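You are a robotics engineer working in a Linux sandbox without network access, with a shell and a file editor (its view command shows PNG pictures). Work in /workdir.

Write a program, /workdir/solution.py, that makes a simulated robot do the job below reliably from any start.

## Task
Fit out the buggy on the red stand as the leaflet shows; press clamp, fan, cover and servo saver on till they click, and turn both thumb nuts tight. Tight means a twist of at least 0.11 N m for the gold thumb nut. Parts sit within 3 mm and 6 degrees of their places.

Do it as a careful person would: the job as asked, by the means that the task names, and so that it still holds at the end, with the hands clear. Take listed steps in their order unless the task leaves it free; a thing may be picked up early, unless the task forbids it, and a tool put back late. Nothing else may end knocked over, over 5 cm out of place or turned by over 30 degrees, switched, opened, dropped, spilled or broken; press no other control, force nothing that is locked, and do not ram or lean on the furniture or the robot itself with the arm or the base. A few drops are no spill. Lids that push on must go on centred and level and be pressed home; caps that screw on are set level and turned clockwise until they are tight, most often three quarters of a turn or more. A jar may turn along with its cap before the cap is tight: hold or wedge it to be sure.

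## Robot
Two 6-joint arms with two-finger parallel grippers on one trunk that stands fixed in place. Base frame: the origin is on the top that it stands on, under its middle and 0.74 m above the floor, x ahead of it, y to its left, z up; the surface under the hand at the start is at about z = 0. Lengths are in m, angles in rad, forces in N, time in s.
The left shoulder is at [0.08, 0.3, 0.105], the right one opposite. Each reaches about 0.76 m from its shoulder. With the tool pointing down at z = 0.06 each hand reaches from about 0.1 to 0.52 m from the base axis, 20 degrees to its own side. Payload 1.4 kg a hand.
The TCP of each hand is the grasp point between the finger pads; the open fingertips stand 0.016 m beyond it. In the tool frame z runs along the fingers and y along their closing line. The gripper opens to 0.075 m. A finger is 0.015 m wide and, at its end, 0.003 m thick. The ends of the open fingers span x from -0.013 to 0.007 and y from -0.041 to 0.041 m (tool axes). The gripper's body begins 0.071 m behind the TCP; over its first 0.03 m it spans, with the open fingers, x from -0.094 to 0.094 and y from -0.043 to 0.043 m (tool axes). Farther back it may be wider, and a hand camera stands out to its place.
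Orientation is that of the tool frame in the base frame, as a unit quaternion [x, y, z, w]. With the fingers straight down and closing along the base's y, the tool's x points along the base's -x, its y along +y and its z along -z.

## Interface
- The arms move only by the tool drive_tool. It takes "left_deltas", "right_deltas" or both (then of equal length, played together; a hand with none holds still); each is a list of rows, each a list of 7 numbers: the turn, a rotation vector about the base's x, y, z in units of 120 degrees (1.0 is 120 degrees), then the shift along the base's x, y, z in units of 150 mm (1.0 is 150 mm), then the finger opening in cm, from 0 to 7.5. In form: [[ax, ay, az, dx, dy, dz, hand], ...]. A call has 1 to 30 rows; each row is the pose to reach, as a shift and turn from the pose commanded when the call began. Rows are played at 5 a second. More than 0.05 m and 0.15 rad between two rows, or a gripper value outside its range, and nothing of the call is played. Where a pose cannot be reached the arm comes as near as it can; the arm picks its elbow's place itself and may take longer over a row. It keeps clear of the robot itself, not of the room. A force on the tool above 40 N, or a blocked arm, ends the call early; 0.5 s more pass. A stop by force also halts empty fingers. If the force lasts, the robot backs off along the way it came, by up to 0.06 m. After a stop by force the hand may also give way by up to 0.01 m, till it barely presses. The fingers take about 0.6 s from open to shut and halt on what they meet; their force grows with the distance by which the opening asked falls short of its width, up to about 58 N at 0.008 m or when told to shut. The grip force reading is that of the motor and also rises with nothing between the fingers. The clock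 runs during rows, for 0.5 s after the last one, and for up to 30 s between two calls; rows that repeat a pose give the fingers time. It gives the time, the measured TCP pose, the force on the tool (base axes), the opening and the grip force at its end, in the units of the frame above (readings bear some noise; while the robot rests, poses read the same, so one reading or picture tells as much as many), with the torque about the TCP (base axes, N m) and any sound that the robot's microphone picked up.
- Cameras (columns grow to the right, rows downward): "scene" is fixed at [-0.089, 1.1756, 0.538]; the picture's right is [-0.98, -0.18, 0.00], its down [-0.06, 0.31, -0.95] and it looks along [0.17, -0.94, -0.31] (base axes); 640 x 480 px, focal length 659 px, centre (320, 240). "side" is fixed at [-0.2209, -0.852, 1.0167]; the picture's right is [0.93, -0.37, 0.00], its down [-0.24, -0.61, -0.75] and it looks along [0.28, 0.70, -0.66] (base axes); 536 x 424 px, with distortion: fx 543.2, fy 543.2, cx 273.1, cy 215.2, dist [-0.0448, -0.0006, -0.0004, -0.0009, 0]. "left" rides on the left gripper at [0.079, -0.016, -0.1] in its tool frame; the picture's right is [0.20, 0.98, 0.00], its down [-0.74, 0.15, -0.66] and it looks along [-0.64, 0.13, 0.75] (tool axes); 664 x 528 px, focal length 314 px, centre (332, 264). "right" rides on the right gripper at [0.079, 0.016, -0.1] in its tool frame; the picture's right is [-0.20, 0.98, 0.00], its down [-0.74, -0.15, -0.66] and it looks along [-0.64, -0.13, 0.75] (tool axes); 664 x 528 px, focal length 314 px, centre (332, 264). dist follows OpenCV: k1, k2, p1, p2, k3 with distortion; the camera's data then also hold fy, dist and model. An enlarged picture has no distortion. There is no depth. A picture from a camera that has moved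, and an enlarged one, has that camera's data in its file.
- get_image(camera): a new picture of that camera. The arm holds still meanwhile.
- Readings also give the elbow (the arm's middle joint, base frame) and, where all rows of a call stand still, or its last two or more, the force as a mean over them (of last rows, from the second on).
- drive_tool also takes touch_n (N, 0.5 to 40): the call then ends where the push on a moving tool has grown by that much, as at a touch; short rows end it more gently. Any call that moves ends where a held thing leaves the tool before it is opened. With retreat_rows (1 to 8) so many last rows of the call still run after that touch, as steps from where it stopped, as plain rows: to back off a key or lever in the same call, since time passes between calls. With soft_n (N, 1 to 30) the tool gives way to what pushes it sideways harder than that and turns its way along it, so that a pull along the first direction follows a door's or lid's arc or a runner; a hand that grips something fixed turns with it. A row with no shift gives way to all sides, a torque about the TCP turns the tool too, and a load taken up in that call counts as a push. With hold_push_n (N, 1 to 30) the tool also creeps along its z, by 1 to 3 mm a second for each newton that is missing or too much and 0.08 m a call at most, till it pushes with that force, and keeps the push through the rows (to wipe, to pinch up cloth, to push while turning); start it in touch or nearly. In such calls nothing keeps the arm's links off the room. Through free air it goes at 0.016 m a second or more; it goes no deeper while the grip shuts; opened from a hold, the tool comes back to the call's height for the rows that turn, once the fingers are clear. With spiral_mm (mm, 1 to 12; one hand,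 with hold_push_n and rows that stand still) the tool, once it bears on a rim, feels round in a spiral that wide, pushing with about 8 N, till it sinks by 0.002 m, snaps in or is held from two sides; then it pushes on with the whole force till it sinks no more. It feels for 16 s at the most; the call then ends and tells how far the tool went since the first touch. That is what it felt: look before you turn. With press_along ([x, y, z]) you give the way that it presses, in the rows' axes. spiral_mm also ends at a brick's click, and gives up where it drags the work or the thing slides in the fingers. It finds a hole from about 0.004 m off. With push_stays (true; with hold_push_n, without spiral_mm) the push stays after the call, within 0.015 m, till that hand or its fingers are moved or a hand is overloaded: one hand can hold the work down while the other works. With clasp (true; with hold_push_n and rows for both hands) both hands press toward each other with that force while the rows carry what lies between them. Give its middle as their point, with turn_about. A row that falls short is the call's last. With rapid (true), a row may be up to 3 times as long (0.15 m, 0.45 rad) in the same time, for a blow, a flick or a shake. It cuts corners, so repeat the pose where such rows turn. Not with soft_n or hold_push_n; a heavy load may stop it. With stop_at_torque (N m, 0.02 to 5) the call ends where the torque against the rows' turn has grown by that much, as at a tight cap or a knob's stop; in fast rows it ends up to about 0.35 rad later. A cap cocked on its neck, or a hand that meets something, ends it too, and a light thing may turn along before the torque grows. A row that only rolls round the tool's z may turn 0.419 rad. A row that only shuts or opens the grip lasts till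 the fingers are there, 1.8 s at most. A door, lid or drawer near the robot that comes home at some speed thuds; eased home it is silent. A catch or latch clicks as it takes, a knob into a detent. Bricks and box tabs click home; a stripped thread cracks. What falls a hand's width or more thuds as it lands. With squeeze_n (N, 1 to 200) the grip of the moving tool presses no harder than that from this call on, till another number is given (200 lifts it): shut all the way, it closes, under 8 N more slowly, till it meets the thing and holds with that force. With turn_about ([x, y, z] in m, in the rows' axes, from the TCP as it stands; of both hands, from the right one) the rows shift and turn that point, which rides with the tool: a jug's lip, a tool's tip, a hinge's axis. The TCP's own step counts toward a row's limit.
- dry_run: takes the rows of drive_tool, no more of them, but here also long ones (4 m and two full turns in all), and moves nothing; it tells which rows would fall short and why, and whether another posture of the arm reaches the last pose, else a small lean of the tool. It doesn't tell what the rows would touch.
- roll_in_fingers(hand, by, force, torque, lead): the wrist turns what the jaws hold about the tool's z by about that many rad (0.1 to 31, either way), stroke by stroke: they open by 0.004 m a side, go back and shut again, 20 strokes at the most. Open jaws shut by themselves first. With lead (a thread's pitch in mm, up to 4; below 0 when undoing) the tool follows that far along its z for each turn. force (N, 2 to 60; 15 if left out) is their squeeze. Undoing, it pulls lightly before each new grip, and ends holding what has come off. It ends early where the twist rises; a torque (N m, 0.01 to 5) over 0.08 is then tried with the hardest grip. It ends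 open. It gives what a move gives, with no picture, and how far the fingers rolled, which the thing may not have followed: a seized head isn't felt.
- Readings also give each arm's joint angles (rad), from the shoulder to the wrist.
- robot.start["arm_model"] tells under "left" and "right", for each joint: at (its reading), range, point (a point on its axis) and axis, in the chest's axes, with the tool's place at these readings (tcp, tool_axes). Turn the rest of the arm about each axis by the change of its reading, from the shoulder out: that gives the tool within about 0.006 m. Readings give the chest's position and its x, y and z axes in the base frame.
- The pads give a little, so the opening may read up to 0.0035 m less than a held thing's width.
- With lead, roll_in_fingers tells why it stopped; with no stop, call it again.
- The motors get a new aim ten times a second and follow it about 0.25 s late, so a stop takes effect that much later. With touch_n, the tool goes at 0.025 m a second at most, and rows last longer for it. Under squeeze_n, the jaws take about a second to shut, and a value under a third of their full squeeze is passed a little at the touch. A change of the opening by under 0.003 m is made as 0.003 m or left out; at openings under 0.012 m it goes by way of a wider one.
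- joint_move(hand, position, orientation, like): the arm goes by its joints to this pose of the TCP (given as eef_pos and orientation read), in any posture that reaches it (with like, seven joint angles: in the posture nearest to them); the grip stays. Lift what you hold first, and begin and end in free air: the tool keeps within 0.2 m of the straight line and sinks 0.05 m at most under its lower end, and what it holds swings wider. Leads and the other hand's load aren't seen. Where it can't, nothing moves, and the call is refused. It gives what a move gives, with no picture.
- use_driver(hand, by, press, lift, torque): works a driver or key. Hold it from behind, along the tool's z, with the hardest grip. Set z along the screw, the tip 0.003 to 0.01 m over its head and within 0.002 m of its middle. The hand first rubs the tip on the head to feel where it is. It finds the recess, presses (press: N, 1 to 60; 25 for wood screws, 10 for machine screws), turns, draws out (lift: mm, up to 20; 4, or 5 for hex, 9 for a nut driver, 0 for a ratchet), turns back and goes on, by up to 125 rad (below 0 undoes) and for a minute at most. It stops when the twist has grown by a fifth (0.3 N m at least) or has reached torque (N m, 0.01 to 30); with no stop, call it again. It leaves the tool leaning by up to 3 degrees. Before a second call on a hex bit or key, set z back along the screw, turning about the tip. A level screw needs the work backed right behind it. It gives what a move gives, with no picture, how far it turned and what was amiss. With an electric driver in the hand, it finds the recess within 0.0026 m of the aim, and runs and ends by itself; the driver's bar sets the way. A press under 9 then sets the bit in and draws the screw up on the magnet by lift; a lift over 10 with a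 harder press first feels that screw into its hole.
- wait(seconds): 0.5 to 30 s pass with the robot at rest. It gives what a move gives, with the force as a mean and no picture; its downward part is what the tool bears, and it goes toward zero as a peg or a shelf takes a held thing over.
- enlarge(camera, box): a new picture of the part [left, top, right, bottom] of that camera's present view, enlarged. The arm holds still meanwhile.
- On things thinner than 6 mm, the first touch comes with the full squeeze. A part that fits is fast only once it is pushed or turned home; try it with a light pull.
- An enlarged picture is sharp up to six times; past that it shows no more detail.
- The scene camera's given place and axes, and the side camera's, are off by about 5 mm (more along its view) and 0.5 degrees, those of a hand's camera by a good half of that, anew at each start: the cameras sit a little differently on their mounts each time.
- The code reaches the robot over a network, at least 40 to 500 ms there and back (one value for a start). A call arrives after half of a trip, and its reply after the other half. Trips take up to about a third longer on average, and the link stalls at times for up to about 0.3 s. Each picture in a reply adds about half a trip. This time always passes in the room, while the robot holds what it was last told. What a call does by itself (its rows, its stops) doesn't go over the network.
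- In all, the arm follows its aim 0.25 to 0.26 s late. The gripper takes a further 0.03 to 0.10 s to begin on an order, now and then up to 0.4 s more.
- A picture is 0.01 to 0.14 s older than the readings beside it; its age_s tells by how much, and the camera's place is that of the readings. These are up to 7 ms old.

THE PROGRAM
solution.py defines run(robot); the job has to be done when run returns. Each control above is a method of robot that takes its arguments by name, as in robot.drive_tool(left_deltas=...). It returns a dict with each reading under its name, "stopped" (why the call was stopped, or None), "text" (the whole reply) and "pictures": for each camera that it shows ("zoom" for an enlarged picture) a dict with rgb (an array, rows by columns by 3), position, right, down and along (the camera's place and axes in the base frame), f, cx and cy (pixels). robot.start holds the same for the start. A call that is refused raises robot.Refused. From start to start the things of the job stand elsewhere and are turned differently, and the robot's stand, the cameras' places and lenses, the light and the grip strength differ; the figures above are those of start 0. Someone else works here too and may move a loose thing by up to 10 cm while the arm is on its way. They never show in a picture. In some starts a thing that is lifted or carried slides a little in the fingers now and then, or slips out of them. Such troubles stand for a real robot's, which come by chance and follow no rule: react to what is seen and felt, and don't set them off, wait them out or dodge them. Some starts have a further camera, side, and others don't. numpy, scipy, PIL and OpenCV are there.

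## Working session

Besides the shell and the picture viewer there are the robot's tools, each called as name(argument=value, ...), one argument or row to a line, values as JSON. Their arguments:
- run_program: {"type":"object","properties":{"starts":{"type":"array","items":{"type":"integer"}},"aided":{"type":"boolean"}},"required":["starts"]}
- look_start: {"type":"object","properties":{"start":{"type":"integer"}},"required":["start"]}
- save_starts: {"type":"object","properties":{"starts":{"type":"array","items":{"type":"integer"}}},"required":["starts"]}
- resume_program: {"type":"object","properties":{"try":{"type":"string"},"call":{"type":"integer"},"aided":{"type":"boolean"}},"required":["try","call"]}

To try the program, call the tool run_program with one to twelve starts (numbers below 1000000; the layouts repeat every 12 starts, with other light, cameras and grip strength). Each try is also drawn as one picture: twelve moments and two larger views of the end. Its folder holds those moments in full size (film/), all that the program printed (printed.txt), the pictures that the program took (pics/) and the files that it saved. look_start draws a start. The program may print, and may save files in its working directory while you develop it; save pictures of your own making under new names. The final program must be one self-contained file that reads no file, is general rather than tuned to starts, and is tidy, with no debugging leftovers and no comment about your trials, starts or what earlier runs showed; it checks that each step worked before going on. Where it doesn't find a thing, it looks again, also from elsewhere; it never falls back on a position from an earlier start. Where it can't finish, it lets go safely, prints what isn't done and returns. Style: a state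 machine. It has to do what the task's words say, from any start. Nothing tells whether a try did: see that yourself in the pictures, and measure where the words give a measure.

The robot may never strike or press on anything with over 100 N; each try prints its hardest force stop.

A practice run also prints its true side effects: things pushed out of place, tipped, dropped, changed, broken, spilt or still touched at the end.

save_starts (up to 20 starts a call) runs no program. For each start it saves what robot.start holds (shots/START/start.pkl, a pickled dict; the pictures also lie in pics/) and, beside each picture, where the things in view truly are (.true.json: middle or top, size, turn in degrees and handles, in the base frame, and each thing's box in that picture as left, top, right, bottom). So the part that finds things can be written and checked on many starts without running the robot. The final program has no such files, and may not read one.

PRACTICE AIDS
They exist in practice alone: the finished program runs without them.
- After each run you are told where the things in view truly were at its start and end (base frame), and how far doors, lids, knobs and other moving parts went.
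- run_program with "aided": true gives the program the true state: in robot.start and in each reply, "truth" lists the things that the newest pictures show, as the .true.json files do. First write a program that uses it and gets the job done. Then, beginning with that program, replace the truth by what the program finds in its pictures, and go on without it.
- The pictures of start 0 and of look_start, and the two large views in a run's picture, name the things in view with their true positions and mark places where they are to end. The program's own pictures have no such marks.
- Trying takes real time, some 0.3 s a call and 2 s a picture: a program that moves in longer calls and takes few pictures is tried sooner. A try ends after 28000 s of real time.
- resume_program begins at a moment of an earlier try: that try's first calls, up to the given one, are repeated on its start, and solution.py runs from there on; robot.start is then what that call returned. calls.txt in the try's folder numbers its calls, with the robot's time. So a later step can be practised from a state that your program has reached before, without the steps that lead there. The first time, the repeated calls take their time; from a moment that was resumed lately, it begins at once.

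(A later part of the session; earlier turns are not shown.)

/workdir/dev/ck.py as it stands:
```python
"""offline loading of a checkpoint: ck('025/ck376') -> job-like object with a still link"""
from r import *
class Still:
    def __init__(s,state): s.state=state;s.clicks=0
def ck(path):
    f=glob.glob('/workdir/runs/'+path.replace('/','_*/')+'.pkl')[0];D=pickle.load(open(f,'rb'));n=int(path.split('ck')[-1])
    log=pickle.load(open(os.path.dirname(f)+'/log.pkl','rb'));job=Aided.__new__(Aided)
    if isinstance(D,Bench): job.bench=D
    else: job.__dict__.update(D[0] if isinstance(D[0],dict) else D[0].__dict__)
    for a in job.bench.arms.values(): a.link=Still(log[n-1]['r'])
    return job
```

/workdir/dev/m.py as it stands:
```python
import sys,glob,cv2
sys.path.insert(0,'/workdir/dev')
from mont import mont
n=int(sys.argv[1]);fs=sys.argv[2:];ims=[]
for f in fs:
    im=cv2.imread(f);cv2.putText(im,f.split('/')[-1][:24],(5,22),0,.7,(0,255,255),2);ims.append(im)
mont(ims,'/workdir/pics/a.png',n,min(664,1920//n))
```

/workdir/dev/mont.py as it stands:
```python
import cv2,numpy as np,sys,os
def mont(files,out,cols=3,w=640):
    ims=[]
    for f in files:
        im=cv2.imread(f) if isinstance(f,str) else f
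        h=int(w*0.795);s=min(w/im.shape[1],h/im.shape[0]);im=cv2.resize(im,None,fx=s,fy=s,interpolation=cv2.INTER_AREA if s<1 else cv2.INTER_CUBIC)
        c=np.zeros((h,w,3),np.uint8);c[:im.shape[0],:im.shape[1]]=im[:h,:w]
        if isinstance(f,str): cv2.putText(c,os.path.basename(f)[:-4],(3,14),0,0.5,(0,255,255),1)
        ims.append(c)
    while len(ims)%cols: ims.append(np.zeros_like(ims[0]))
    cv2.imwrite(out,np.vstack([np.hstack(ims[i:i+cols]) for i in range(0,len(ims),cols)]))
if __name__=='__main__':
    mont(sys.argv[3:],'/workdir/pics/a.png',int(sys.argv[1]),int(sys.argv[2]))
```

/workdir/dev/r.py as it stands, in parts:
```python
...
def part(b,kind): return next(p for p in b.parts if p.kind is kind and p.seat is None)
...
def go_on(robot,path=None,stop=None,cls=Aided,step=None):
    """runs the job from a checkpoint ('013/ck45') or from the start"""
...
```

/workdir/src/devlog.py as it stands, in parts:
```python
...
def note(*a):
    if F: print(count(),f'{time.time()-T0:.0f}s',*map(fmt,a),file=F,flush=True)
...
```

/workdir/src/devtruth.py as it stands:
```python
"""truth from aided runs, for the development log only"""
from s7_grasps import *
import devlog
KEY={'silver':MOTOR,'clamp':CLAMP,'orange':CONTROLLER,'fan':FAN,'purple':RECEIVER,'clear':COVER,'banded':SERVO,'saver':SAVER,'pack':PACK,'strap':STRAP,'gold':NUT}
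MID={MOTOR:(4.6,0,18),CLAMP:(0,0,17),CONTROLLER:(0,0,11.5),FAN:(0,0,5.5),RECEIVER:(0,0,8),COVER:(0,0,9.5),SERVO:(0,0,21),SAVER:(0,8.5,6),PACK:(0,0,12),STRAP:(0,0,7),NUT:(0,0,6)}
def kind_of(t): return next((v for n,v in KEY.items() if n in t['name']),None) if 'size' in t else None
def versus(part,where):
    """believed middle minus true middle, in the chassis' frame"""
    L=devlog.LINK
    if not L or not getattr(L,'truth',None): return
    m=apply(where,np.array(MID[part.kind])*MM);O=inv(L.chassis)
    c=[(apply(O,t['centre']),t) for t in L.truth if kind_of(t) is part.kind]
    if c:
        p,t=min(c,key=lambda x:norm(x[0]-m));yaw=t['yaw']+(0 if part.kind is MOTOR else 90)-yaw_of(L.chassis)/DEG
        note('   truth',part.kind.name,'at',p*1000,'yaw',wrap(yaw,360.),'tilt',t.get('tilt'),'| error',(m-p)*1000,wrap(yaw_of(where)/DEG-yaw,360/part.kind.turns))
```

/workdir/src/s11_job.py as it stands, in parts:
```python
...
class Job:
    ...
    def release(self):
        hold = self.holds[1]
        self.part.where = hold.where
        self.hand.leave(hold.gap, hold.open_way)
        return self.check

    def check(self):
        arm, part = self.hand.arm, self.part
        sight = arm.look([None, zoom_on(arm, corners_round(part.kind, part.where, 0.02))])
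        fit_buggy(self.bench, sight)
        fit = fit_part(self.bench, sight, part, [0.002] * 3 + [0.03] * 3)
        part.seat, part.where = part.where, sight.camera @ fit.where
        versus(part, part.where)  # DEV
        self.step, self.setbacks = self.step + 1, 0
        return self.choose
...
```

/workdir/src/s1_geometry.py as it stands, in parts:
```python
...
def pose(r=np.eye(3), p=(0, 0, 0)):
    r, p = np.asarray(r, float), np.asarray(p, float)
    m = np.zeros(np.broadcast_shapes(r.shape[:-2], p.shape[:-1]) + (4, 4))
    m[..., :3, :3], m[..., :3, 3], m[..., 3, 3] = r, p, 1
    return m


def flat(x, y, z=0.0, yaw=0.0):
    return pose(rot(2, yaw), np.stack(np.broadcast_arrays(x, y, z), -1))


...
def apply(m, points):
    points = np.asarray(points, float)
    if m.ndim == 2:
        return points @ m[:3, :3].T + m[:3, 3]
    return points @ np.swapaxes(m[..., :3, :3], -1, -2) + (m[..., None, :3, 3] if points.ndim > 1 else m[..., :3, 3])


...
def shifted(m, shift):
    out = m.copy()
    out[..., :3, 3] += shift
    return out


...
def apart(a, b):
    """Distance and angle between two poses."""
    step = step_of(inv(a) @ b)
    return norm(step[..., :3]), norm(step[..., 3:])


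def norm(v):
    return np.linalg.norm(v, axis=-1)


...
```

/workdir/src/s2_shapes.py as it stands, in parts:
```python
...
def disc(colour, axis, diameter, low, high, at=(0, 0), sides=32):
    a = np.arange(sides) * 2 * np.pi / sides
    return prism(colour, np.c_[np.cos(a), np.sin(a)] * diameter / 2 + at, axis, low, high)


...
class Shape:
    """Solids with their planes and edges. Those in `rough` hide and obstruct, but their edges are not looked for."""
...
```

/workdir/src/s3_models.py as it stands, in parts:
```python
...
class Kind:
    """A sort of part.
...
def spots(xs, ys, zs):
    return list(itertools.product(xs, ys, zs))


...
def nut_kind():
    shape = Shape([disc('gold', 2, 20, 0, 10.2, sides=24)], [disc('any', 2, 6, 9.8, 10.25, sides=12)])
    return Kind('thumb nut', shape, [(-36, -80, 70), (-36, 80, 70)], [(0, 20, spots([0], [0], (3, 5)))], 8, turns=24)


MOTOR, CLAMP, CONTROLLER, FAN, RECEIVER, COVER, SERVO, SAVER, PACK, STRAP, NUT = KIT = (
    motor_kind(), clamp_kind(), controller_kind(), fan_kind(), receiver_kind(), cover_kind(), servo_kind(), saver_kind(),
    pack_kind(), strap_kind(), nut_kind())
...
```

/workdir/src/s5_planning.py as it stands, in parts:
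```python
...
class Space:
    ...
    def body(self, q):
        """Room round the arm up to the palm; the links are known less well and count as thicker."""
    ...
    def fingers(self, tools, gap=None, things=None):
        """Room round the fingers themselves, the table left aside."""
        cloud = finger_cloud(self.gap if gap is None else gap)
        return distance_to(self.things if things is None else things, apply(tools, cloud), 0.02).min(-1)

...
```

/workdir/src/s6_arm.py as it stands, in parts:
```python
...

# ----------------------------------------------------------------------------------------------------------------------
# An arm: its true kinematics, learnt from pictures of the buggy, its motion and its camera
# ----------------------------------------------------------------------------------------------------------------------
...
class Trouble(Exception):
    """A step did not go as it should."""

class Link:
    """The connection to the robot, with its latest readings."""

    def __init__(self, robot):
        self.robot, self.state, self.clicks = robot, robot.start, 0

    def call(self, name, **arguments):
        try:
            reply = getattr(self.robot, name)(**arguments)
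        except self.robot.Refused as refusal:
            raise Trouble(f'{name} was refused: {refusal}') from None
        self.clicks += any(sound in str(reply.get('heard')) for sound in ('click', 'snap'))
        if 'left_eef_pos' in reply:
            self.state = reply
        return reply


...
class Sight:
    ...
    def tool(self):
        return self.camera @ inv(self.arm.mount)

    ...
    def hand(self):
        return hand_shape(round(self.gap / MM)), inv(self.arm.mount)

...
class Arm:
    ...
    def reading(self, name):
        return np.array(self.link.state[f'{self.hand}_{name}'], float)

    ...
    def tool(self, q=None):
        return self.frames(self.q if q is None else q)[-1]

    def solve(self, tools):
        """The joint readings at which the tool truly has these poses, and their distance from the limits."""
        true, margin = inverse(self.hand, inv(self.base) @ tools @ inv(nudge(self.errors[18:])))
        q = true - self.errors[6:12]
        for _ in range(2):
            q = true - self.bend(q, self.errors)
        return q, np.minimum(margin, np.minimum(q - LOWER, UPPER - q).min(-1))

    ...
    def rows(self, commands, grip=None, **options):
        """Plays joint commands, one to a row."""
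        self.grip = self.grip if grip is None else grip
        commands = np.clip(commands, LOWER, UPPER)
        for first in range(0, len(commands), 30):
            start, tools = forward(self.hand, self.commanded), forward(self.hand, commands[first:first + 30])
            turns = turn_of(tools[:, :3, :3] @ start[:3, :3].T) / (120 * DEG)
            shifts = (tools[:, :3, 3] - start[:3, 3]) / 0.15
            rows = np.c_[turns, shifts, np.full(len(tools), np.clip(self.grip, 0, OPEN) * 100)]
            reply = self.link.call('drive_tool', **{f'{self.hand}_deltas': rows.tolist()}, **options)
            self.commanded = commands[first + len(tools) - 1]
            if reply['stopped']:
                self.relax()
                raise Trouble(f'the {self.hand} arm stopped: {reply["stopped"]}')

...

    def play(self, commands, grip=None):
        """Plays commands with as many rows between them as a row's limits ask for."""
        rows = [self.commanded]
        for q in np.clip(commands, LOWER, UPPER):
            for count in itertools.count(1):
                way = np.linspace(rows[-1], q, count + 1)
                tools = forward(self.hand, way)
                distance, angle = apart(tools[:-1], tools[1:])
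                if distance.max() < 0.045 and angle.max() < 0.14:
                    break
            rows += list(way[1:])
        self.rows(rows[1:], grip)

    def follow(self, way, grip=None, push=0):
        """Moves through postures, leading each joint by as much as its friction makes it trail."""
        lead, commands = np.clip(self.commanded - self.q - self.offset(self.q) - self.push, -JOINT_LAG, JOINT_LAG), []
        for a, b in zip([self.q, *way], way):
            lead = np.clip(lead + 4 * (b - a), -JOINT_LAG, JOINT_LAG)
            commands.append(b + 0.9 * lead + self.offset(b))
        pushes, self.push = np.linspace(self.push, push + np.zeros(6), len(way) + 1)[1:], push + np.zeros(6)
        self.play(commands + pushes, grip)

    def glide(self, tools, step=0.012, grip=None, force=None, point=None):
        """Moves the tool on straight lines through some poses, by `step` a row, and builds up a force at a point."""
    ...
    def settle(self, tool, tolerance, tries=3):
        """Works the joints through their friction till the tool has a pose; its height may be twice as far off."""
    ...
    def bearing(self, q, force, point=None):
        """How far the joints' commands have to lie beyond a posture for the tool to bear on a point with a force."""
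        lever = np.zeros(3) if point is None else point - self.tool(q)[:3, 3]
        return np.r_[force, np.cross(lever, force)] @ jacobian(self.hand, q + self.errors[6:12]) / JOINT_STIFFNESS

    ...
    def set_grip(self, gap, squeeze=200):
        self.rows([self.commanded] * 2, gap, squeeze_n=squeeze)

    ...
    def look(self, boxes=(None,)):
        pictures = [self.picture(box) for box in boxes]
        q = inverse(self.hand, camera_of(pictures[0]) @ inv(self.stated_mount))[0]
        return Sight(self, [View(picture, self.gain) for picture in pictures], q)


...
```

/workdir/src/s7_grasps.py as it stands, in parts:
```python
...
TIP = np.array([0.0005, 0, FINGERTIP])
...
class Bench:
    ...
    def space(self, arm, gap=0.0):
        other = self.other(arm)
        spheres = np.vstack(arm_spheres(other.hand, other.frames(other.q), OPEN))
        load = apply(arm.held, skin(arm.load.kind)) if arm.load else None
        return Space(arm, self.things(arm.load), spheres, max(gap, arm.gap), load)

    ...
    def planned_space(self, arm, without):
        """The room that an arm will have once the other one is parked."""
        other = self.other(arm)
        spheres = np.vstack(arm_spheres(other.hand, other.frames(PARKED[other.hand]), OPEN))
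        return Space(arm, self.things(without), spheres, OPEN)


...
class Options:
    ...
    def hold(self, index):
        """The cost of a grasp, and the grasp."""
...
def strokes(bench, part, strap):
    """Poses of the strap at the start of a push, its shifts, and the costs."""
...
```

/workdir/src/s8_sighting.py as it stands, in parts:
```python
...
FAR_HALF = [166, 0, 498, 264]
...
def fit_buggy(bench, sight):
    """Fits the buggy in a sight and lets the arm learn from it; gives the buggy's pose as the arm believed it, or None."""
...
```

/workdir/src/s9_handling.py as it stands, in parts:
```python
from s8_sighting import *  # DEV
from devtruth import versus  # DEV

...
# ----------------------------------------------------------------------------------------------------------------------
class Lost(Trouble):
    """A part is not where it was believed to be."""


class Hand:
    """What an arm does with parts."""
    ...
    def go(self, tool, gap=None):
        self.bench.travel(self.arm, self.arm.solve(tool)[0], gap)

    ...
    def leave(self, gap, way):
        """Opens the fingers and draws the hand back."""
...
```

```bash
cd /workdir; cut -c1-220 runs/027_start11/out.txt
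```

```text
447 3s squeeze 0 0.076 yaw -87.0 yaw 142.9 F [0 -2.1 1.2] T [70.0 20.0 50.0] mine [-4.3 8.8 -2.91] -140.3 defl 65.5 grip 30.2 0
450 4s squeeze 0 0.076 yaw -87.0 yaw 120.2 F [0.5 -1.3 0.1] T [-20.0 50.0 30.0] mine [-2.52 5.3 -0.48] -63.7 defl 47.0 grip 30.2 0
453 6s squeeze 0 0.076 yaw -87.0 yaw 97.7 F [-1.3 1.9 -0.7] T [20.0 10.0 10.0] mine [4.7 -6.9 3.5] -159.3 defl 63.1 grip 30.2 0
460 10s squeeze 10 0.076 yaw -88.0 yaw 143.3 F [1.1 -1.6 -0.5] T [-20.0 0 -20.0] mine [-2.71 7.9 -2.31] -213.1 defl 136.8 grip 19.0 10.0
463 12s squeeze 10 0.076 yaw -88.0 yaw 120.7 F [1.7 -1.6 -0.6] T [60.0 70.0 20.0] mine [-3.4 9.2 -3.2] -156.8 defl 136.6 grip 19.2 10.9
466 15s squeeze 10 0.076 yaw -88.0 yaw 98.2 F [-2 1 -0.2] T [110.0 40.0 70.0] mine [3.9 -5.6 3.1] -248.0 defl 112.5 grip 19.2 10.4
473 19s squeeze 15 0.076 yaw -89.0 yaw 143.2 F [1.4 -2 0.4] T [50.0 -20.0 -10.0] mine [-3.3 8.6 -2.85] -230.8 defl 135.1 grip 19.0 14.1
476 21s squeeze 15 0.076 yaw -89.0 yaw 120.9 F [1.1 -1.9 1.2] T [90.0 20.0 60.0] mine [-0.25 2.41 0.43] -176.4 defl 156.9 grip 19.2 15.6
479 23s squeeze 15 0.076 yaw -90.0 yaw 98.3 F [-1.8 2 -0.7] T [160.0 110.0 50.0] mine [7.0 -11.7 5.7] -307.8 defl 152.1 grip 19.0 14.5
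486 28s squeeze 20 0.076 yaw -92.0 yaw 143.3 F [1.3 -1.6 0.8] T [50.0 30.0 40.0] mine [-1.93 6.8 -1.82] -239.1 defl 164.5 grip 19.0 19.2
489 30s squeeze 20 0.076 yaw -94.0 yaw 121.1 F [-0.2 -2.4 1] T [170.0 60.0 90.0] mine [-1.11 3.8 -0.39] -218.8 defl 186.0 grip 19.0 19.3
492 33s squeeze 20 0.076 yaw -94.0 yaw 98.7 F [-0.7 0.9 0.2] T [80.0 60.0 100.0] mine [6.8 -10.6 5.1] -369.4 defl 232.4 grip 18.7 18.2
501 39s squeeze 25 0.076 yaw -99.0 yaw 143.4 F [-0.1 -3.0 -0.2] T [190.0 100.0 50.0] mine [-3.4 8.1 -1.91] -264.3 defl 146.3 grip 19.0 25.0
504 42s squeeze 25 0.076 yaw -99.0 yaw 121.3 F [1.2 -2.6 0.6] T [120.0 110.0 100.0] mine [-3.6 9.4 -2.77] -257.2 defl 226.4 grip 18.7 24.3
507 44s squeeze 25 0.076 yaw -100.0 yaw 98.3 F [-1.3 -0.2 -2.3] T [60.0 50.0 80.0] mine [2.54 -3.2 3.4] -217.0 defl 152.6 grip 18.5 23.8
514 50s squeeze 30 0.076 yaw -102.0 yaw 143.8 F [0.5 -1.2 -0.2] T [170.0 120.0 120.0] mine [-3.2 9.3 -2.71] -356.0 defl 235.9 grip 19.0 28.0
517 52s squeeze 30 0.076 yaw -102.0 yaw 121.2 F [0.5 -2.8 0.3] T [120.0 100.0 60.0] mine [-5.4 12.2 -4.4] -244.4 defl 225.5 grip 18.5 26.4
520 55s squeeze 30 0.076 yaw -102.0 yaw 98.2 F [-0.1 2.4 -2.5] T [50.0 0 20.0] mine [4.4 -5.7 4.5] -253.0 defl 133.8 grip 18.7 26.7
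527 61s squeeze 40 0.076 yaw -106.0 yaw 144.3 F [0.2 -2.5 -1] T [260.0 150.0 170.0] mine [-2.39 7.2 -1.93] -436.1 defl 305.6 grip 18.5 37.8
530 64s squeeze 40 0.076 yaw -110.0 yaw 120.8 F [1 -1.5 -0.2] T [90.0 40.0 30.0] mine [-1.95 7.0 -2.06] -214.5 defl 156.8 grip 18.5 38.2
533 66s squeeze 40 0.076 yaw -111.0 yaw 98.9 F [-0.6 1.4 -1.5] T [110.0 100.0 150.0] mine [4.9 -5.1 4.1] -391.7 defl 273.5 grip 19.0 39.7
540 70s squeeze 50 0.076 yaw -112.0 yaw 143.8 F [1.5 -2.2 0.1] T [220.0 110.0 100.0] mine [-2.56 6.1 -1.23] -318.6 defl 235.2 grip 18.2 50.0
543 73s squeeze 50 0.076 yaw -120.0 yaw 121.6 F [0.2 -1.4 -1.2] T [320.0 190.0 150.0] mine [-1 4.4 -0.01] -362.0 defl 286.1 grip 18.7 50.3
546 75s squeeze 50 0.076 yaw -120.0 yaw 99.5 F [-0.8 0.9 0.2] T [340.0 240.0 220.0] mine [5.3 -5.1 3.8] -532.0 defl 353.3 grip 18.5 49.9
553 80s squeeze 200 0.076 yaw -121.0 yaw 143.6 F [0.5 -2 0.7] T [160.0 130.0 100.0] mine [-1.99 7.4 -1.34] -349.3 defl 205.7 grip 18.7 50.0
556 83s squeeze 200 0.076 yaw -122.0 yaw 121.8 F [0.5 -3.3 -0.4] T [310.0 220.0 180.0] mine [-3.0 7.8 -1.91] -372.2 defl 306.6 grip 18.7 49.8
559 86s squeeze 200 0.076 yaw -122.0 yaw 99.5 F [-1.6 0.4 0.4] T [280.0 220.0 160.0] mine [4.2 -4.1 4.3] -527.3 defl 373.1 grip 18.5 49.9
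```

```bash
cd /workdir
cat dev/p0.py; ls runs/027_start11/pics | tail -3; python dev/m.py 2 runs/024_start11/fit0292l.jpg runs/024_start11/fit0279p.jpg runs/024_start11/fit0289l.jpg runs/027_start11/film/11_*.png
```

```text
from x import *
D=[d for r in('runs/008_start3','runs/009_start7') for d in sights(r) if ('part' in d or 'foot' in d) and not d.update(run=r)]
if __name__=='__main__':
    ims=[]
    for i,d in enumerate(D):
        if i>=int(sys.argv[3]) and any(k in d.get('part',{'name':'foot'})['name'] for k in sys.argv[1].split(',')):
            im=bright(load(d['files'][1])['rgb']);cv2.putText(im,str(i),(5,30),0,1,(0,255,255),2);ims.append(im)
    print(len(ims));mont(ims,'pics/a.png',int(sys.argv[2]),1920//int(sys.argv[2]))ls: cannot access 'runs/027_start11/pics': No such file or directory
```

View /workdir/pics/a.png

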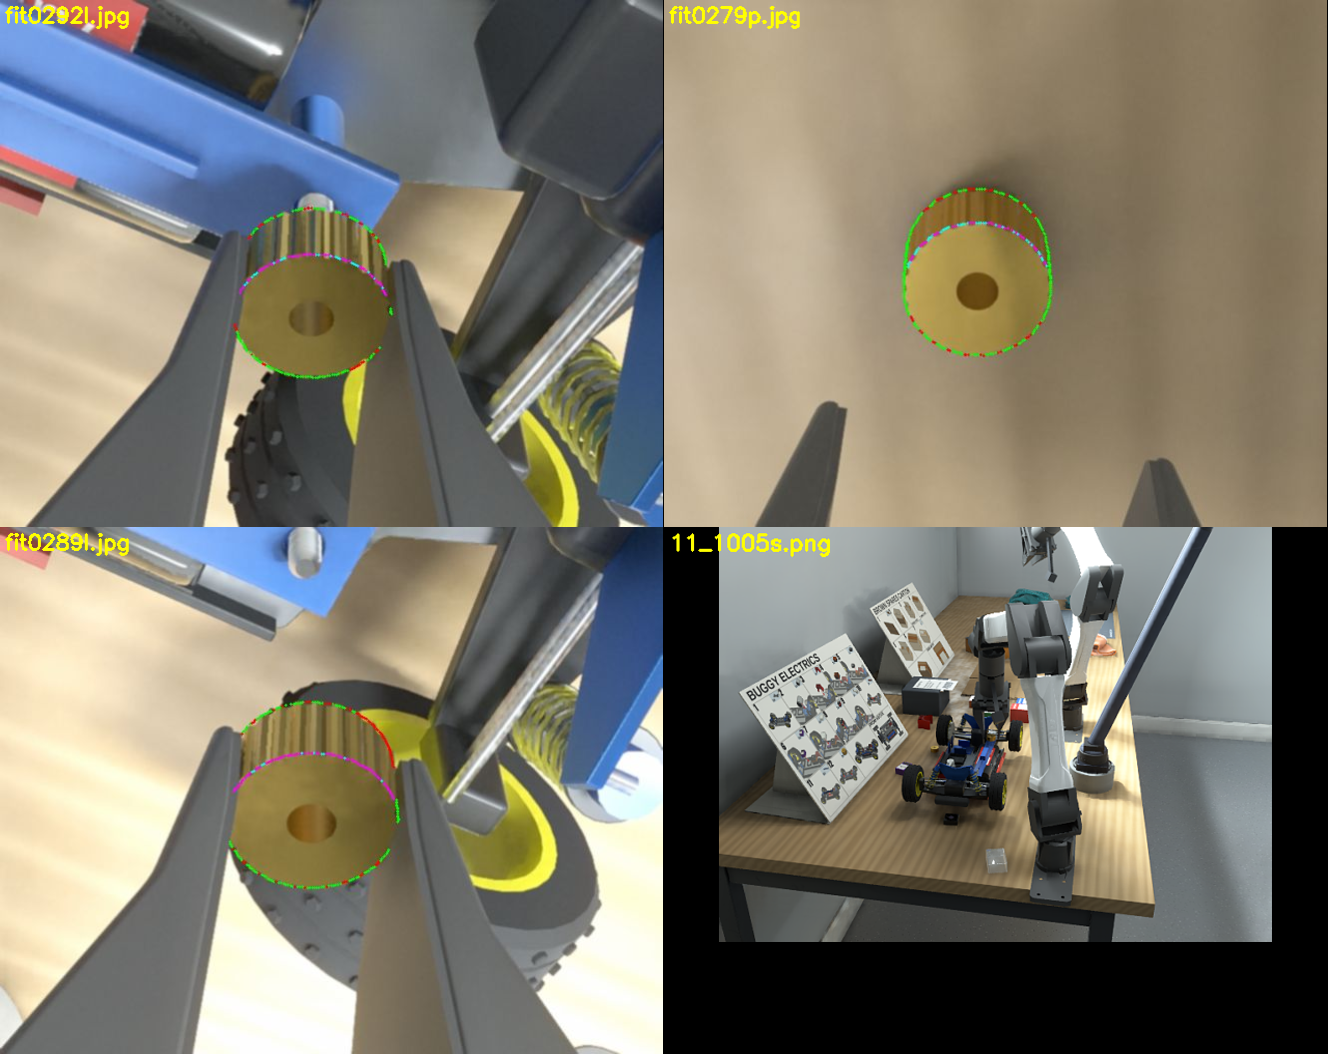

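```bash
cd /workdir; grep -a "nut\|hop\|sunk\|grip \|down" runs/024_start11/out.txt | cut -c1-200 | head -30; cd dev; cd ..; PYTHONPATH=dev python dev/p0.py gold 4 0
```

```text
258 16s grip [-1.17 -0.43 0.12] 11.0 11.5 49.8 [-1 -0.1 0.2]
268 26s hop [0.07 -0.11 0.37] [0.13 -0 7.9 -0.11 -0.16 0.11] [1.3 1.1 0.5]
269 27s sunk [0.96 -1.03 2.72 -0.22 0.1 -0.13] [-1 -1.2 0.6]
270 27s down [0.14 -0.55 0.47 -0.17 0.04 -0.03] [1.2 1.1 2.6]
276 35s MOVE thumb nut left 0 0 > 0 0 True tip [0 0 3] w 20.0
279 38s part thumb nut 0.82 316 [-0.6 -0.66 0.29] [-0.02 0.03 1.53]
279 38s    truth thumb nut at [108.0 272.0 6.0] yaw 70.0 tilt 0 | error [-0.6 -0.65 0.29] 1.53
285 41s grip [0.62 -0.08 0.23] 18.7 20.0 49.9 [1 -0.7 0]
289 45s load thumb nut 0.59 267 [0.32 0.15 -0.11] [0.07 0.03 -0.04]
292 47s load thumb nut 0.72 228 [0.07 0.14 -0.13] [-0.07 -0.2 0.02]
292 48s    truth thumb nut at [-36.0 -79.0 90.0] yaw 14.0 tilt 1 | error [-0.28 -0.68 0.45] 1.2
295 50s hop [-0.05 -0.05 0] [-1.94 -0.46 4.5 -0.09 0.28 -0.4] [-0.4 -0.6 2.8]
296 51s sunk [-2.63 -0.95 4.5 -0.15 0.24 -0.41] [1.4 -2.7 6.8]
299 86s    HEARD None the grip shut on nothing
stopped: the grip shut on nothing [([0.233, 0.044, 0.074], -90.0, 0, [0.067, 0.081]), ([0.234, -0.036, 0.08], -160.0, 0, [0.074, 0.086]), ([0.384, -0.087, 0.006], 109.0, 0, [0.0, 0.012])]Traceback (most recent call last):
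  File "/workdir/dev/p0.py", line 1, in <module>
    from x import *
  File "/workdir/dev/x.py", line 4, in <module>
    from s6_arm import *
  File "/workdir/src/s6_arm.py", line 1, in <module>
    from s5_planning import *  # DEV
    ^^^^^^^^^^^^^^^^^^^^^^^^^
  File "/workdir/src/s5_planning.py", line 1, in <module>
    from s3_models import *  # DEV
    ^^^^^^^^^^^^^^^^^^^^^^^
  File "/workdir/src/s3_models.py", line 1, in <module>
    from s2_shapes import *  # DEV
    ^^^^^^^^^^^^^^^^^^^^^^^
  File "/workdir/src/s2_shapes.py", line 1, in <module>
    from s1_geometry import *  # DEV
    ^^^^^^^^^^^^^^^^^^^^^^^^^
  File "/workdir/src/s1_geometry.py", line 5, in <module>
    import cv2
ModuleNotFoundError: No module named 'cv2'
```

View /workdir/pics/a.png

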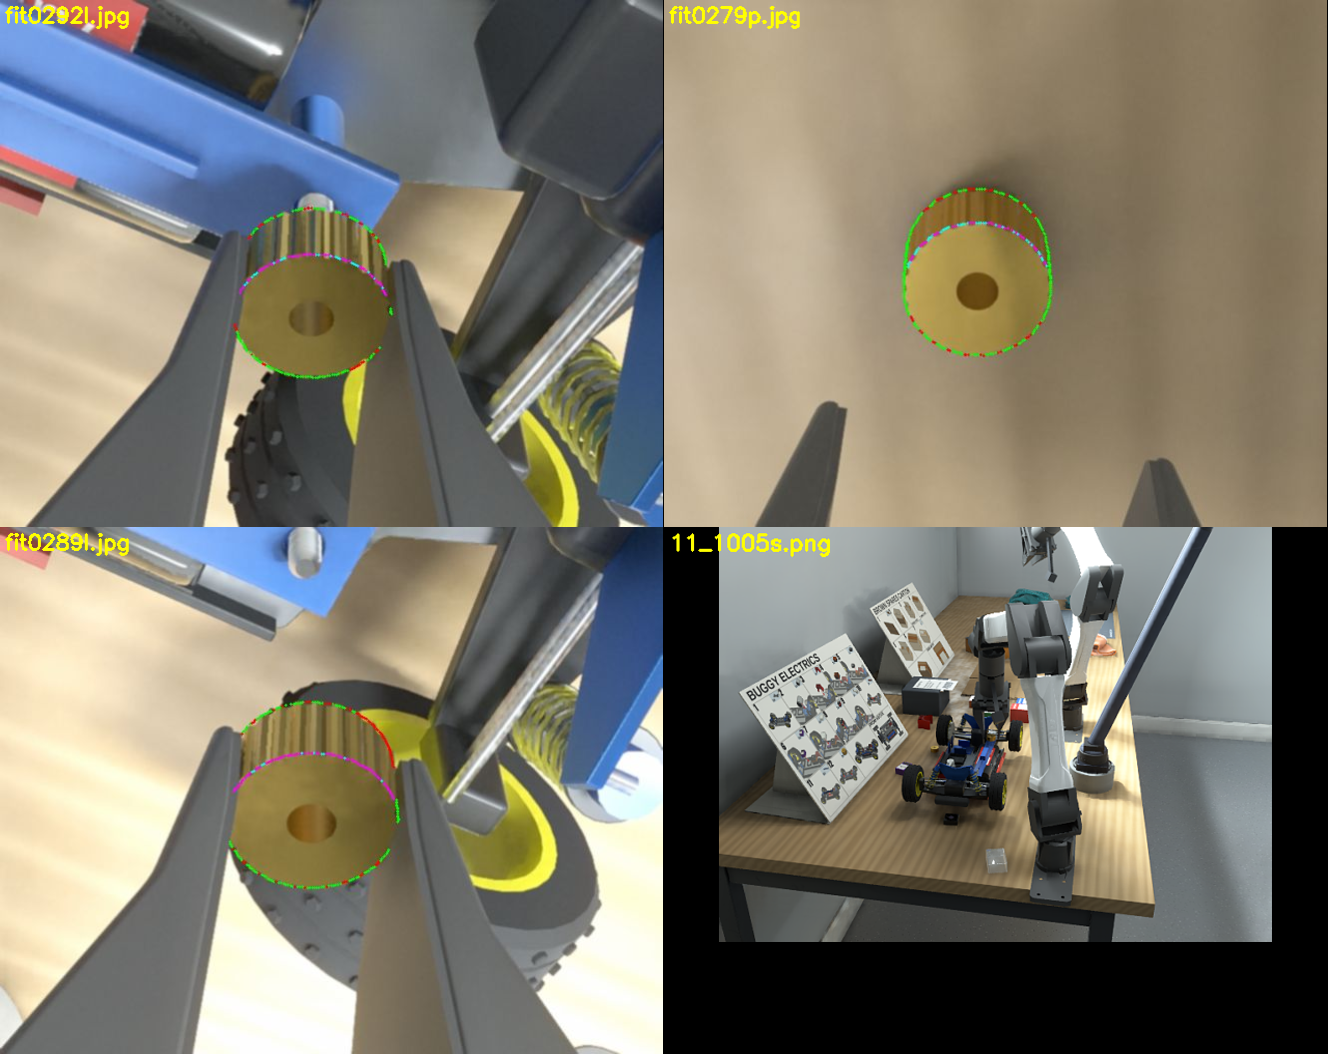

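```bash
cd /workdir; python dev/p0.py gold 4 0
```

```text
6
```

View /workdir/pics/a.png

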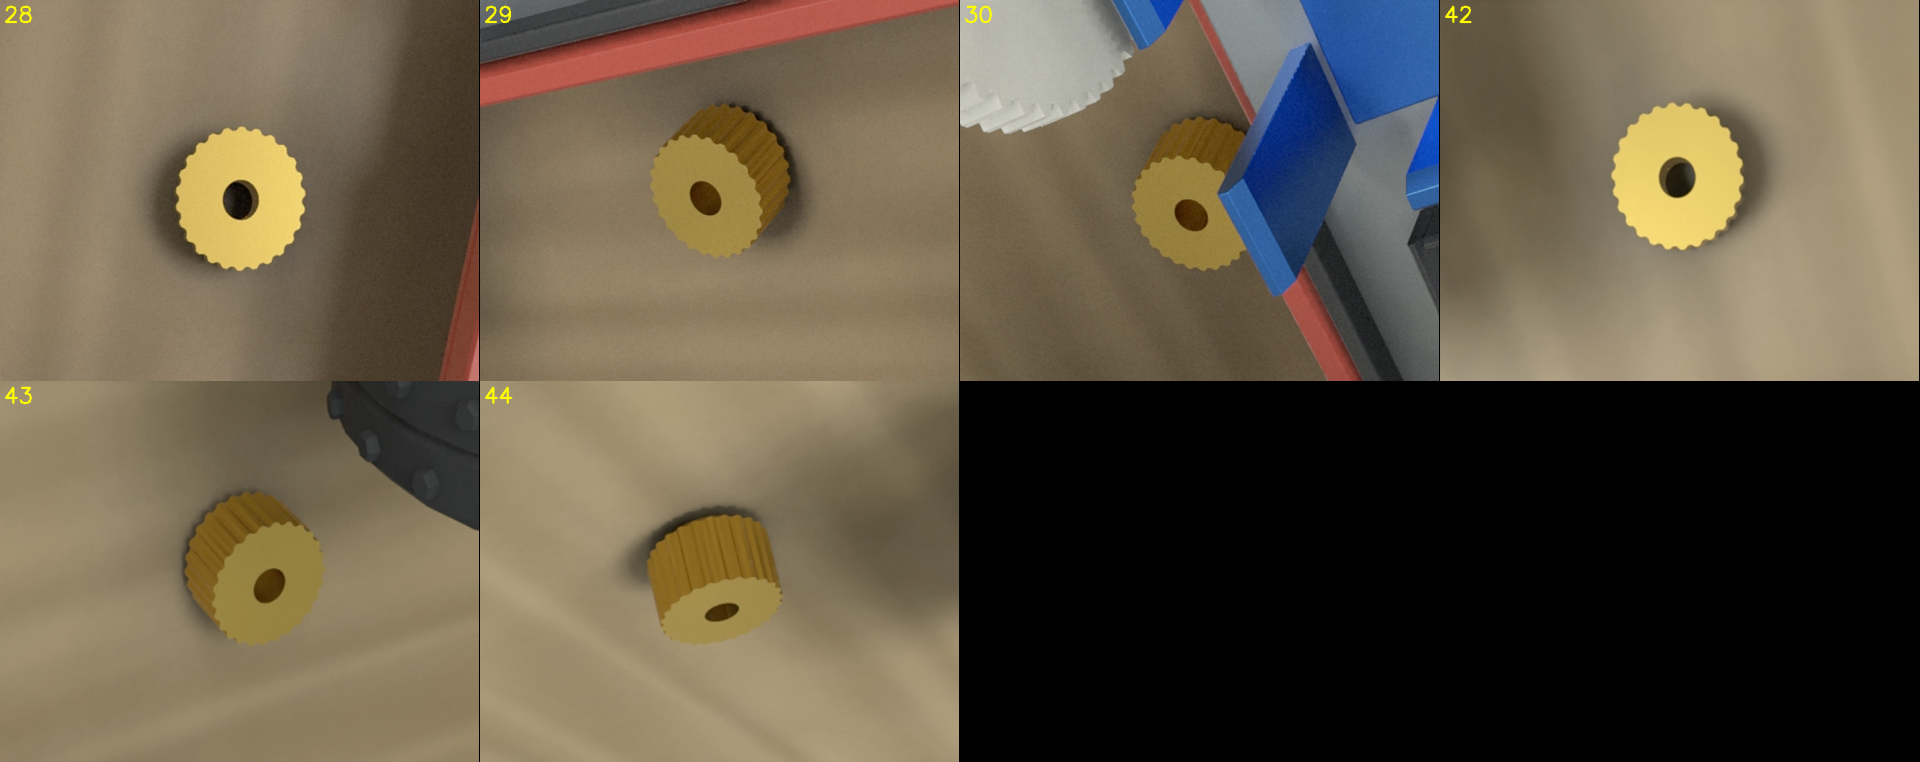

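```bash
cd /workdir; python - <<'E'
s=open('src/s3_models.py').read()
s=s.replace("""    shape = Shape([disc('gold', 2, 20, 0, 10.2, sides=24)], [disc('any', 2, 6, 9.8, 10.25, sides=12)])
    return Kind('thumb nut', shape, [(-36, -80, 70), (-36, 80, 70)], [(0, 20, spots([0], [0], (3, 5)))], 8, turns=24)""",
"""    rough = [disc('any', 2, 6, 11.6, 12.05, sides=12), disc('any', 2, 12, 0, 1.8, sides=12)]
    shape = Shape([disc('gold', 2, 20, 1.8, 12, sides=24)], rough)
    return Kind('thumb nut', shape, [(-36, -80, 70), (-36, 80, 70)], [(0, 20, spots([0], [0], (4, 6)))], 8, turns=24, drop=4.5)""")
open('src/s3_models.py','w').write(s)
s=open('src/s6_arm.py').read()
s=s.replace('''class Link:
    """The connection''','''class Stopped(Trouble):
    """The robot has ended a move early."""


class Link:
    """The connection''')
s=s.replace("raise Trouble(f'the {self.hand} arm stopped","raise Stopped(f'the {self.hand} arm stopped")
s=s.replace('''    def play(self, commands, grip=None):''','''    def play(self, commands, grip=None, **options):''').replace("self.rows(rows[1:], grip)","self.rows(rows[1:], grip, **options)")
s=s.replace("def follow(self, way, grip=None, push=0):","def follow(self, way, grip=None, push=0, **options):").replace("self.play(commands + pushes, grip)","self.play(commands + pushes, grip, **options)")
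open('src/s6_arm.py','w').write(s)
s=open('src/s7_grasps.py').read()
s=s.replace('''# ----------------------------------------------------------------------------------------------------------------------
# Moves: straight''','''NUT_GAP = 0.03


def turning_arc(space, seat):
    """The longest free run of tool poses clockwise round a stud. The hand leans so that the wrist is over the stud."""
    r, space.gap = DOWN @ rot(1, -14 * DEG), NUT_GAP
    tools = seat @ flat(0, 0, 0.0055, -np.arange(96) * 7.5 * DEG) @ pose(r, -r @ TIP)
    q, margin = space.arm.solve(tools)
    free = (margin > 0.05) & (space.body(q) > 0.005) & (space.fingers(tools) > 0.002)
    runs = ndimage.label(free)[0]
    return tools[free & (runs == np.bincount(runs, free).argmax())]


# ----------------------------------------------------------------------------------------------------------------------
# Moves: straight''')
open('src/s7_grasps.py','w').write(s)
s=open('src/s9_handling.py').read()
s+='''
    # Tightening

    def tighten(self, arc):
        """Turns a nut stroke by stroke, till the twist has ended two strokes on end."""
        arm, stops = self.arm, 0
        self.go(shifted(arc[0], Z * 0.035), NUT_GAP)
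        world = fit_buggy(self.bench, arm.look([None, FAR_HALF]))
        arc = arc if world is None else world @ arc
        arm.glide([arc[0]], 0.008)
        for stroke in range(450 // len(arc)):
            arm.settle(arc[0], 0.001, 2)
            starting = stroke * len(arc) < 50
            arm.set_grip(0, 12 if starting else NUT_SQUEEZE)
            if abs(arm.gap - 0.019) > 0.003:
                raise Lost('the thumb nut is not on its stud')
            stops = stops + 1 if self.meets_twist(arc, 2 * starting) else 0
            reached = apart(arc, arm.tool())[1].argmin()
            note('stroke', stroke, stops, reached, arm.reading('wrist_torque'), nut_truth(arc))  # DEV
            arm.set_grip(NUT_GAP)
            if stops == 2:
                break
            arm.follow(arm.solve(arc[reached::-1])[0])
        arm.glide([shifted(arm.tool(), Z * 0.04)], 0.008)
        return stops == 2

    def meets_twist(self, arc, push):
        way = self.arm.solve(arc[1:])[0]
        try:
            self.arm.follow(way, push=self.arm.bearing(way[len(way) // 2], -Z * push), stop_at_torque=NUT_TWIST)
        except Stopped as stop:
            if 'torque' not in str(stop):
                raise
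            return True
        return False
'''
s=s.replace('''class Lost(Trouble):''','''NUT_TWIST = 0.13     # N m; the stop goes by what the twist has beyond the joints' friction
NUT_SQUEEZE = 40     # N; with this grip the fingers slip on the knurl before the thread can strip


class Lost(Trouble):''').replace("from devtruth import versus  # DEV","from devtruth import versus, nut_truth  # DEV")
open('src/s9_handling.py','w').write(s)
open('src/devtruth.py','a').write('''def nut_truth(arc):
    L=devlog.LINK
    if not L or not getattr(L,'truth',None): return ''
    c=[(apply(inv(L.chassis),t['centre']),t) for t in L.truth if kind_of(t) is NUT]
    if not c: return ''
    p,t=min(c,key=lambda x:norm(x[0]-arc[0][:3,3]));return f"truth {(p*1000).round()} yaw {t['yaw']} tilt {t.get('tilt')}"
''')
s=open('src/s11_job.py').read()
s=s.replace("""        self.hand.leave(hold.gap, hold.open_way)
        return self.check
""","""        self.hand.leave(hold.gap, hold.open_way)
        return self.tighten if self.part.kind is NUT else self.check

    def tighten(self):
        arcs = {arm: turning_arc(self.bench.planned_space(arm, self.part), self.part.where) for arm in self.bench.arms.values()}
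        arm = max(arcs, key=lambda arm: len(arcs[arm]) + 8 * (arm is self.hand.arm))
        self.hand = Hand(self.bench, arm)
        if len(arcs[arm]) < 5 or not self.hand.tighten(arcs[arm]):
            raise Trouble('the thumb nut does not get tight')
        return self.check
""")
open('src/s11_job.py','w').write(s)
E
cat > solution.py <<'E'
import sys; sys.path.insert(0,'/workdir/dev')
from r import *
def run(robot):
    go_on(robot,'024/ck276',lambda j,n:j.setbacks>1)
E
python dev/m.py 4 shots/{0,1,2,3,4,5,6,7,8,9,10,11}/pics/000_scene.png
```

```text
(no output)
```

View /workdir/pics/a.png

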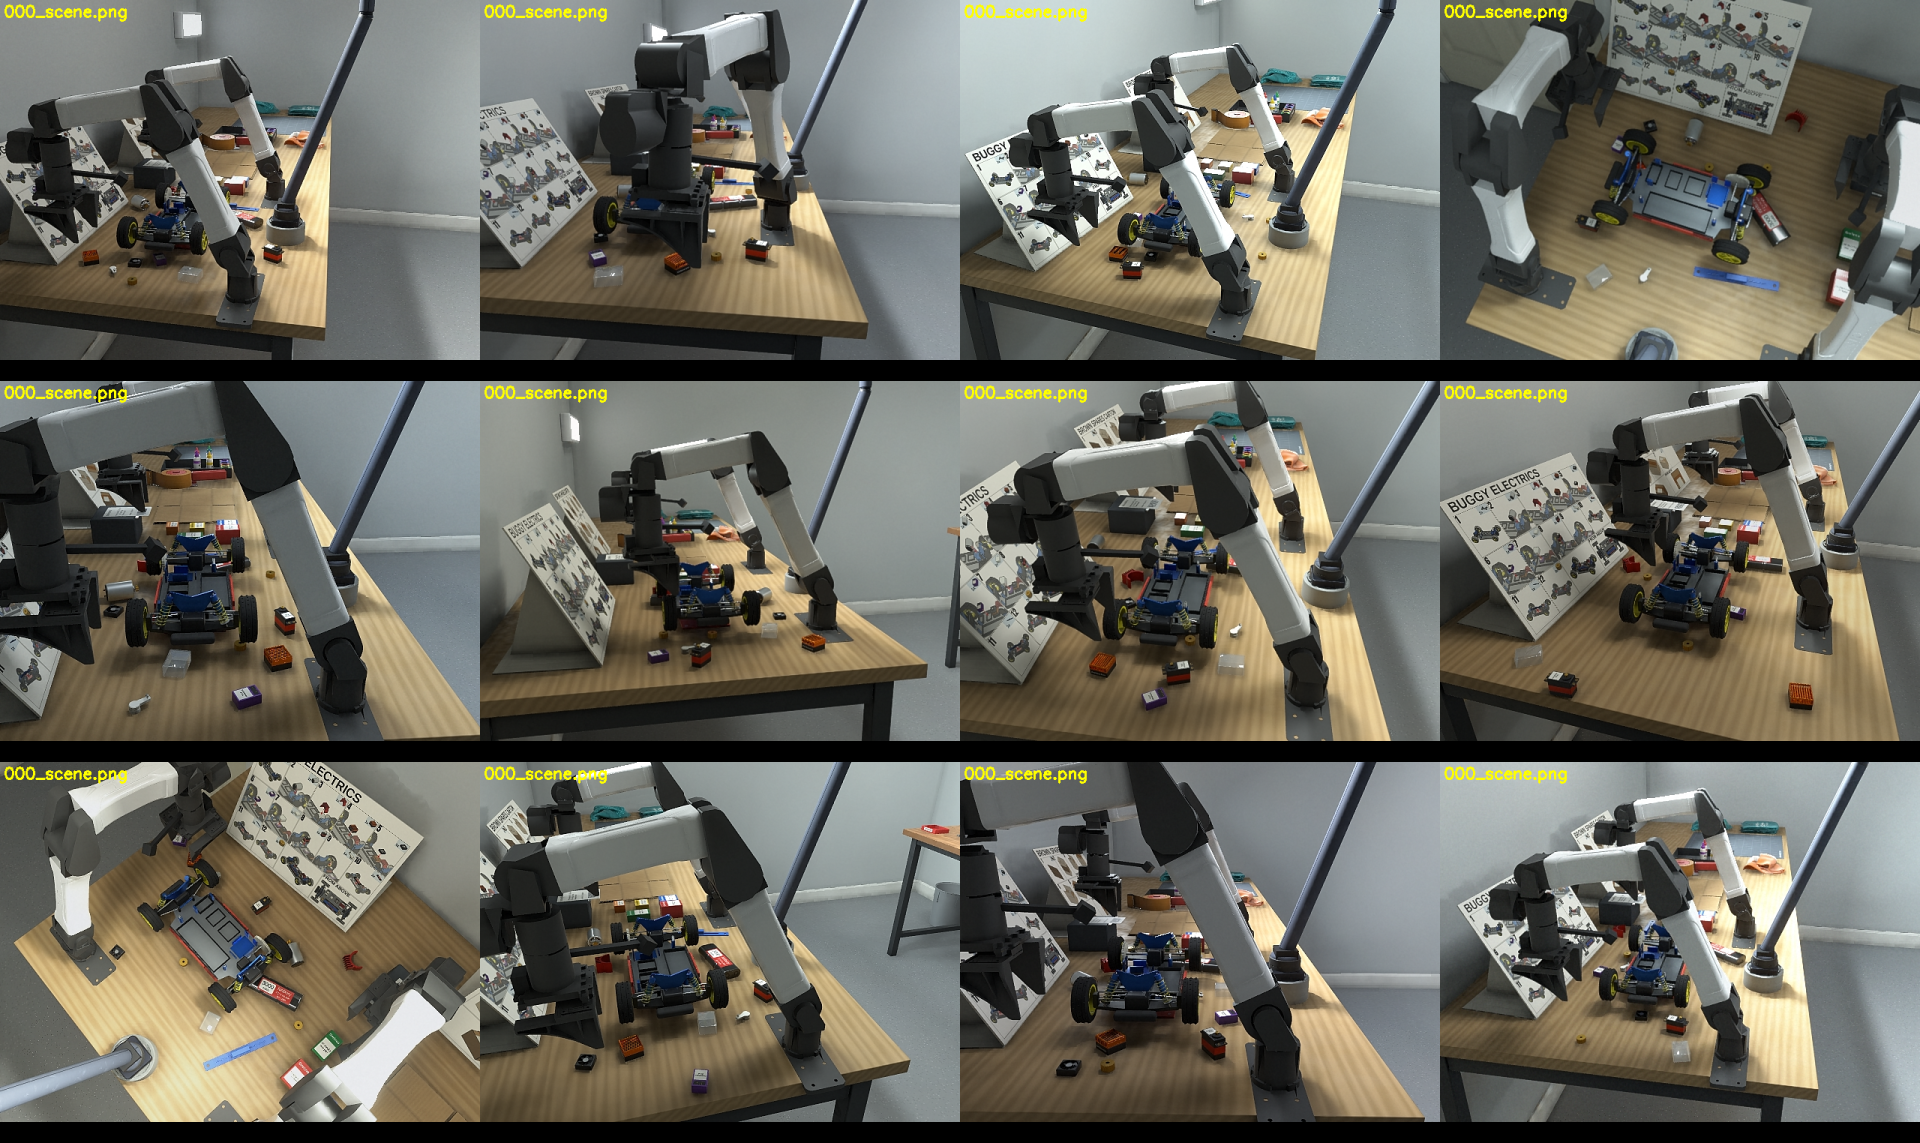

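resume_program(
  try="024_start11",
  call=276,
  aided=true,
)

```text
start 11: the program ran to its end; ended at 797 s after 106 calls; force stops 0; side effects: none; picture: runs/028_start11/film.png
truly, at the start (base frame, m): silver buggy motor middle [0.269, -0.157, 0.018], turned -8.0 degrees; orange speed controller middle [0.31, -0.077, 0.012], turned 32.0 degrees; purple receiver middle [0.428, 0.025, 0.008], turned 163.0 degrees; red banded servo middle [0.185, 0.246, 0.021], turned -100.0 degrees; long stick pack middle [0.117, -0.137, 0.012], turned -33.0 degrees; blue battery strap middle [0.368, -0.269, 0.007], turned 89.0 degrees; red finned motor clamp middle [0.448, -0.23, 0.013], turned 95.0 degrees; black cooling fan middle [0.272, 0.206, 0.006], turned -175.0 degrees; clear receiver cover middle [0.162, 0.324, 0.01], turned -164.0 degrees; white servo saver middle [0.37, -0.011, 0.006], turned 55.0 degrees; gold thumb nut middle [0.378, 0.317, 0.006], turned -20.0 degrees; gold thumb nut middle [0.384, -0.087, 0.006], turned 109.0 degrees; club address label middle [0.45, -0.358, 0.075], turned -90.0 degrees; label feeder middle [0.476, -0.358, 0.038], turned -90.0 degrees; front right buggy wheel middle [0.357, 0.175, 0.062], turned to -0.0 degrees (shut 0.0, open 360.0); boxed shocks middle [0.292, -0.32, 0.011], turned -90.0 degrees
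truly, at the end (base frame, m): silver buggy motor middle [0.269, -0.157, 0.018], turned -8.0 degrees; orange speed controller middle [0.31, -0.077, 0.012], turned 32.0 degrees; purple receiver middle [0.428, 0.025, 0.008], turned 163.0 degrees; red banded servo middle [0.302, 0.121, 0.064], turned -90.0 degrees; long stick pack middle [0.235, 0.045, 0.055], turned -90.0 degrees; blue battery strap middle [0.233, 0.045, 0.074], turned -90.0 degrees; red finned motor clamp middle [0.448, -0.23, 0.013], turned 95.0 degrees; black cooling fan middle [0.272, 0.206, 0.006], turned -175.0 degrees; clear receiver cover middle [0.162, 0.324, 0.01], turned -164.0 degrees; white servo saver middle [0.292, 0.129, 0.086], turned -89.0 degrees; gold thumb nut middle [0.234, -0.035, 0.076], turned -98.0 degrees; gold thumb nut middle [0.384, -0.087, 0.006], turned 109.0 degrees; rear right buggy wheel middle [0.356, -0.085, 0.062], turned to 0.0 degrees (shut 0.0, open 360.0); buggy chassis middle [0.27, 0.054, 0.076], turned -90.0 degrees; rear left buggy wheel middle [0.182, -0.085, 0.062], turned to 0.0 degrees (shut 0.0, open 360.0); buggy leaflet middle [0.586, 0.041, 0.133], turned -94.0 degrees
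truly, parts that move: front right buggy wheel turns from 0 (shut) to 360 (open) degrees: -0 at the start, -0 to -0 on the way, 0 at the end; rear left buggy wheel turns from 0 (shut) to 360 (open) degrees: 0 at the start, 0 to 0 on the way, 0 at the end; front left buggy wheel turns from 0 (shut) to 360 (open) degrees: 0 at the start, 0 to 0 on the way, 0 at the end; rear right buggy wheel turns from 0 (shut) to 360 (open) degrees: 0 at the start, 0 to 0 on the way, 0 at the end; brown spares carton left bottom flap turns from 90 (shut) to 0 (open) degrees: 0 at the start, 0 to 0 on the way, 0 at the end; brown spares carton left wall turns from 90 (shut) to 0 (open) degrees: 2 at the start, 2 to 2 on the way, 2 at the end; brown spares carton front bottom flap turns from 90 (shut) to 0 (open) degrees: 0 at the start, 0 to 0 on the way, 0 at the end
```

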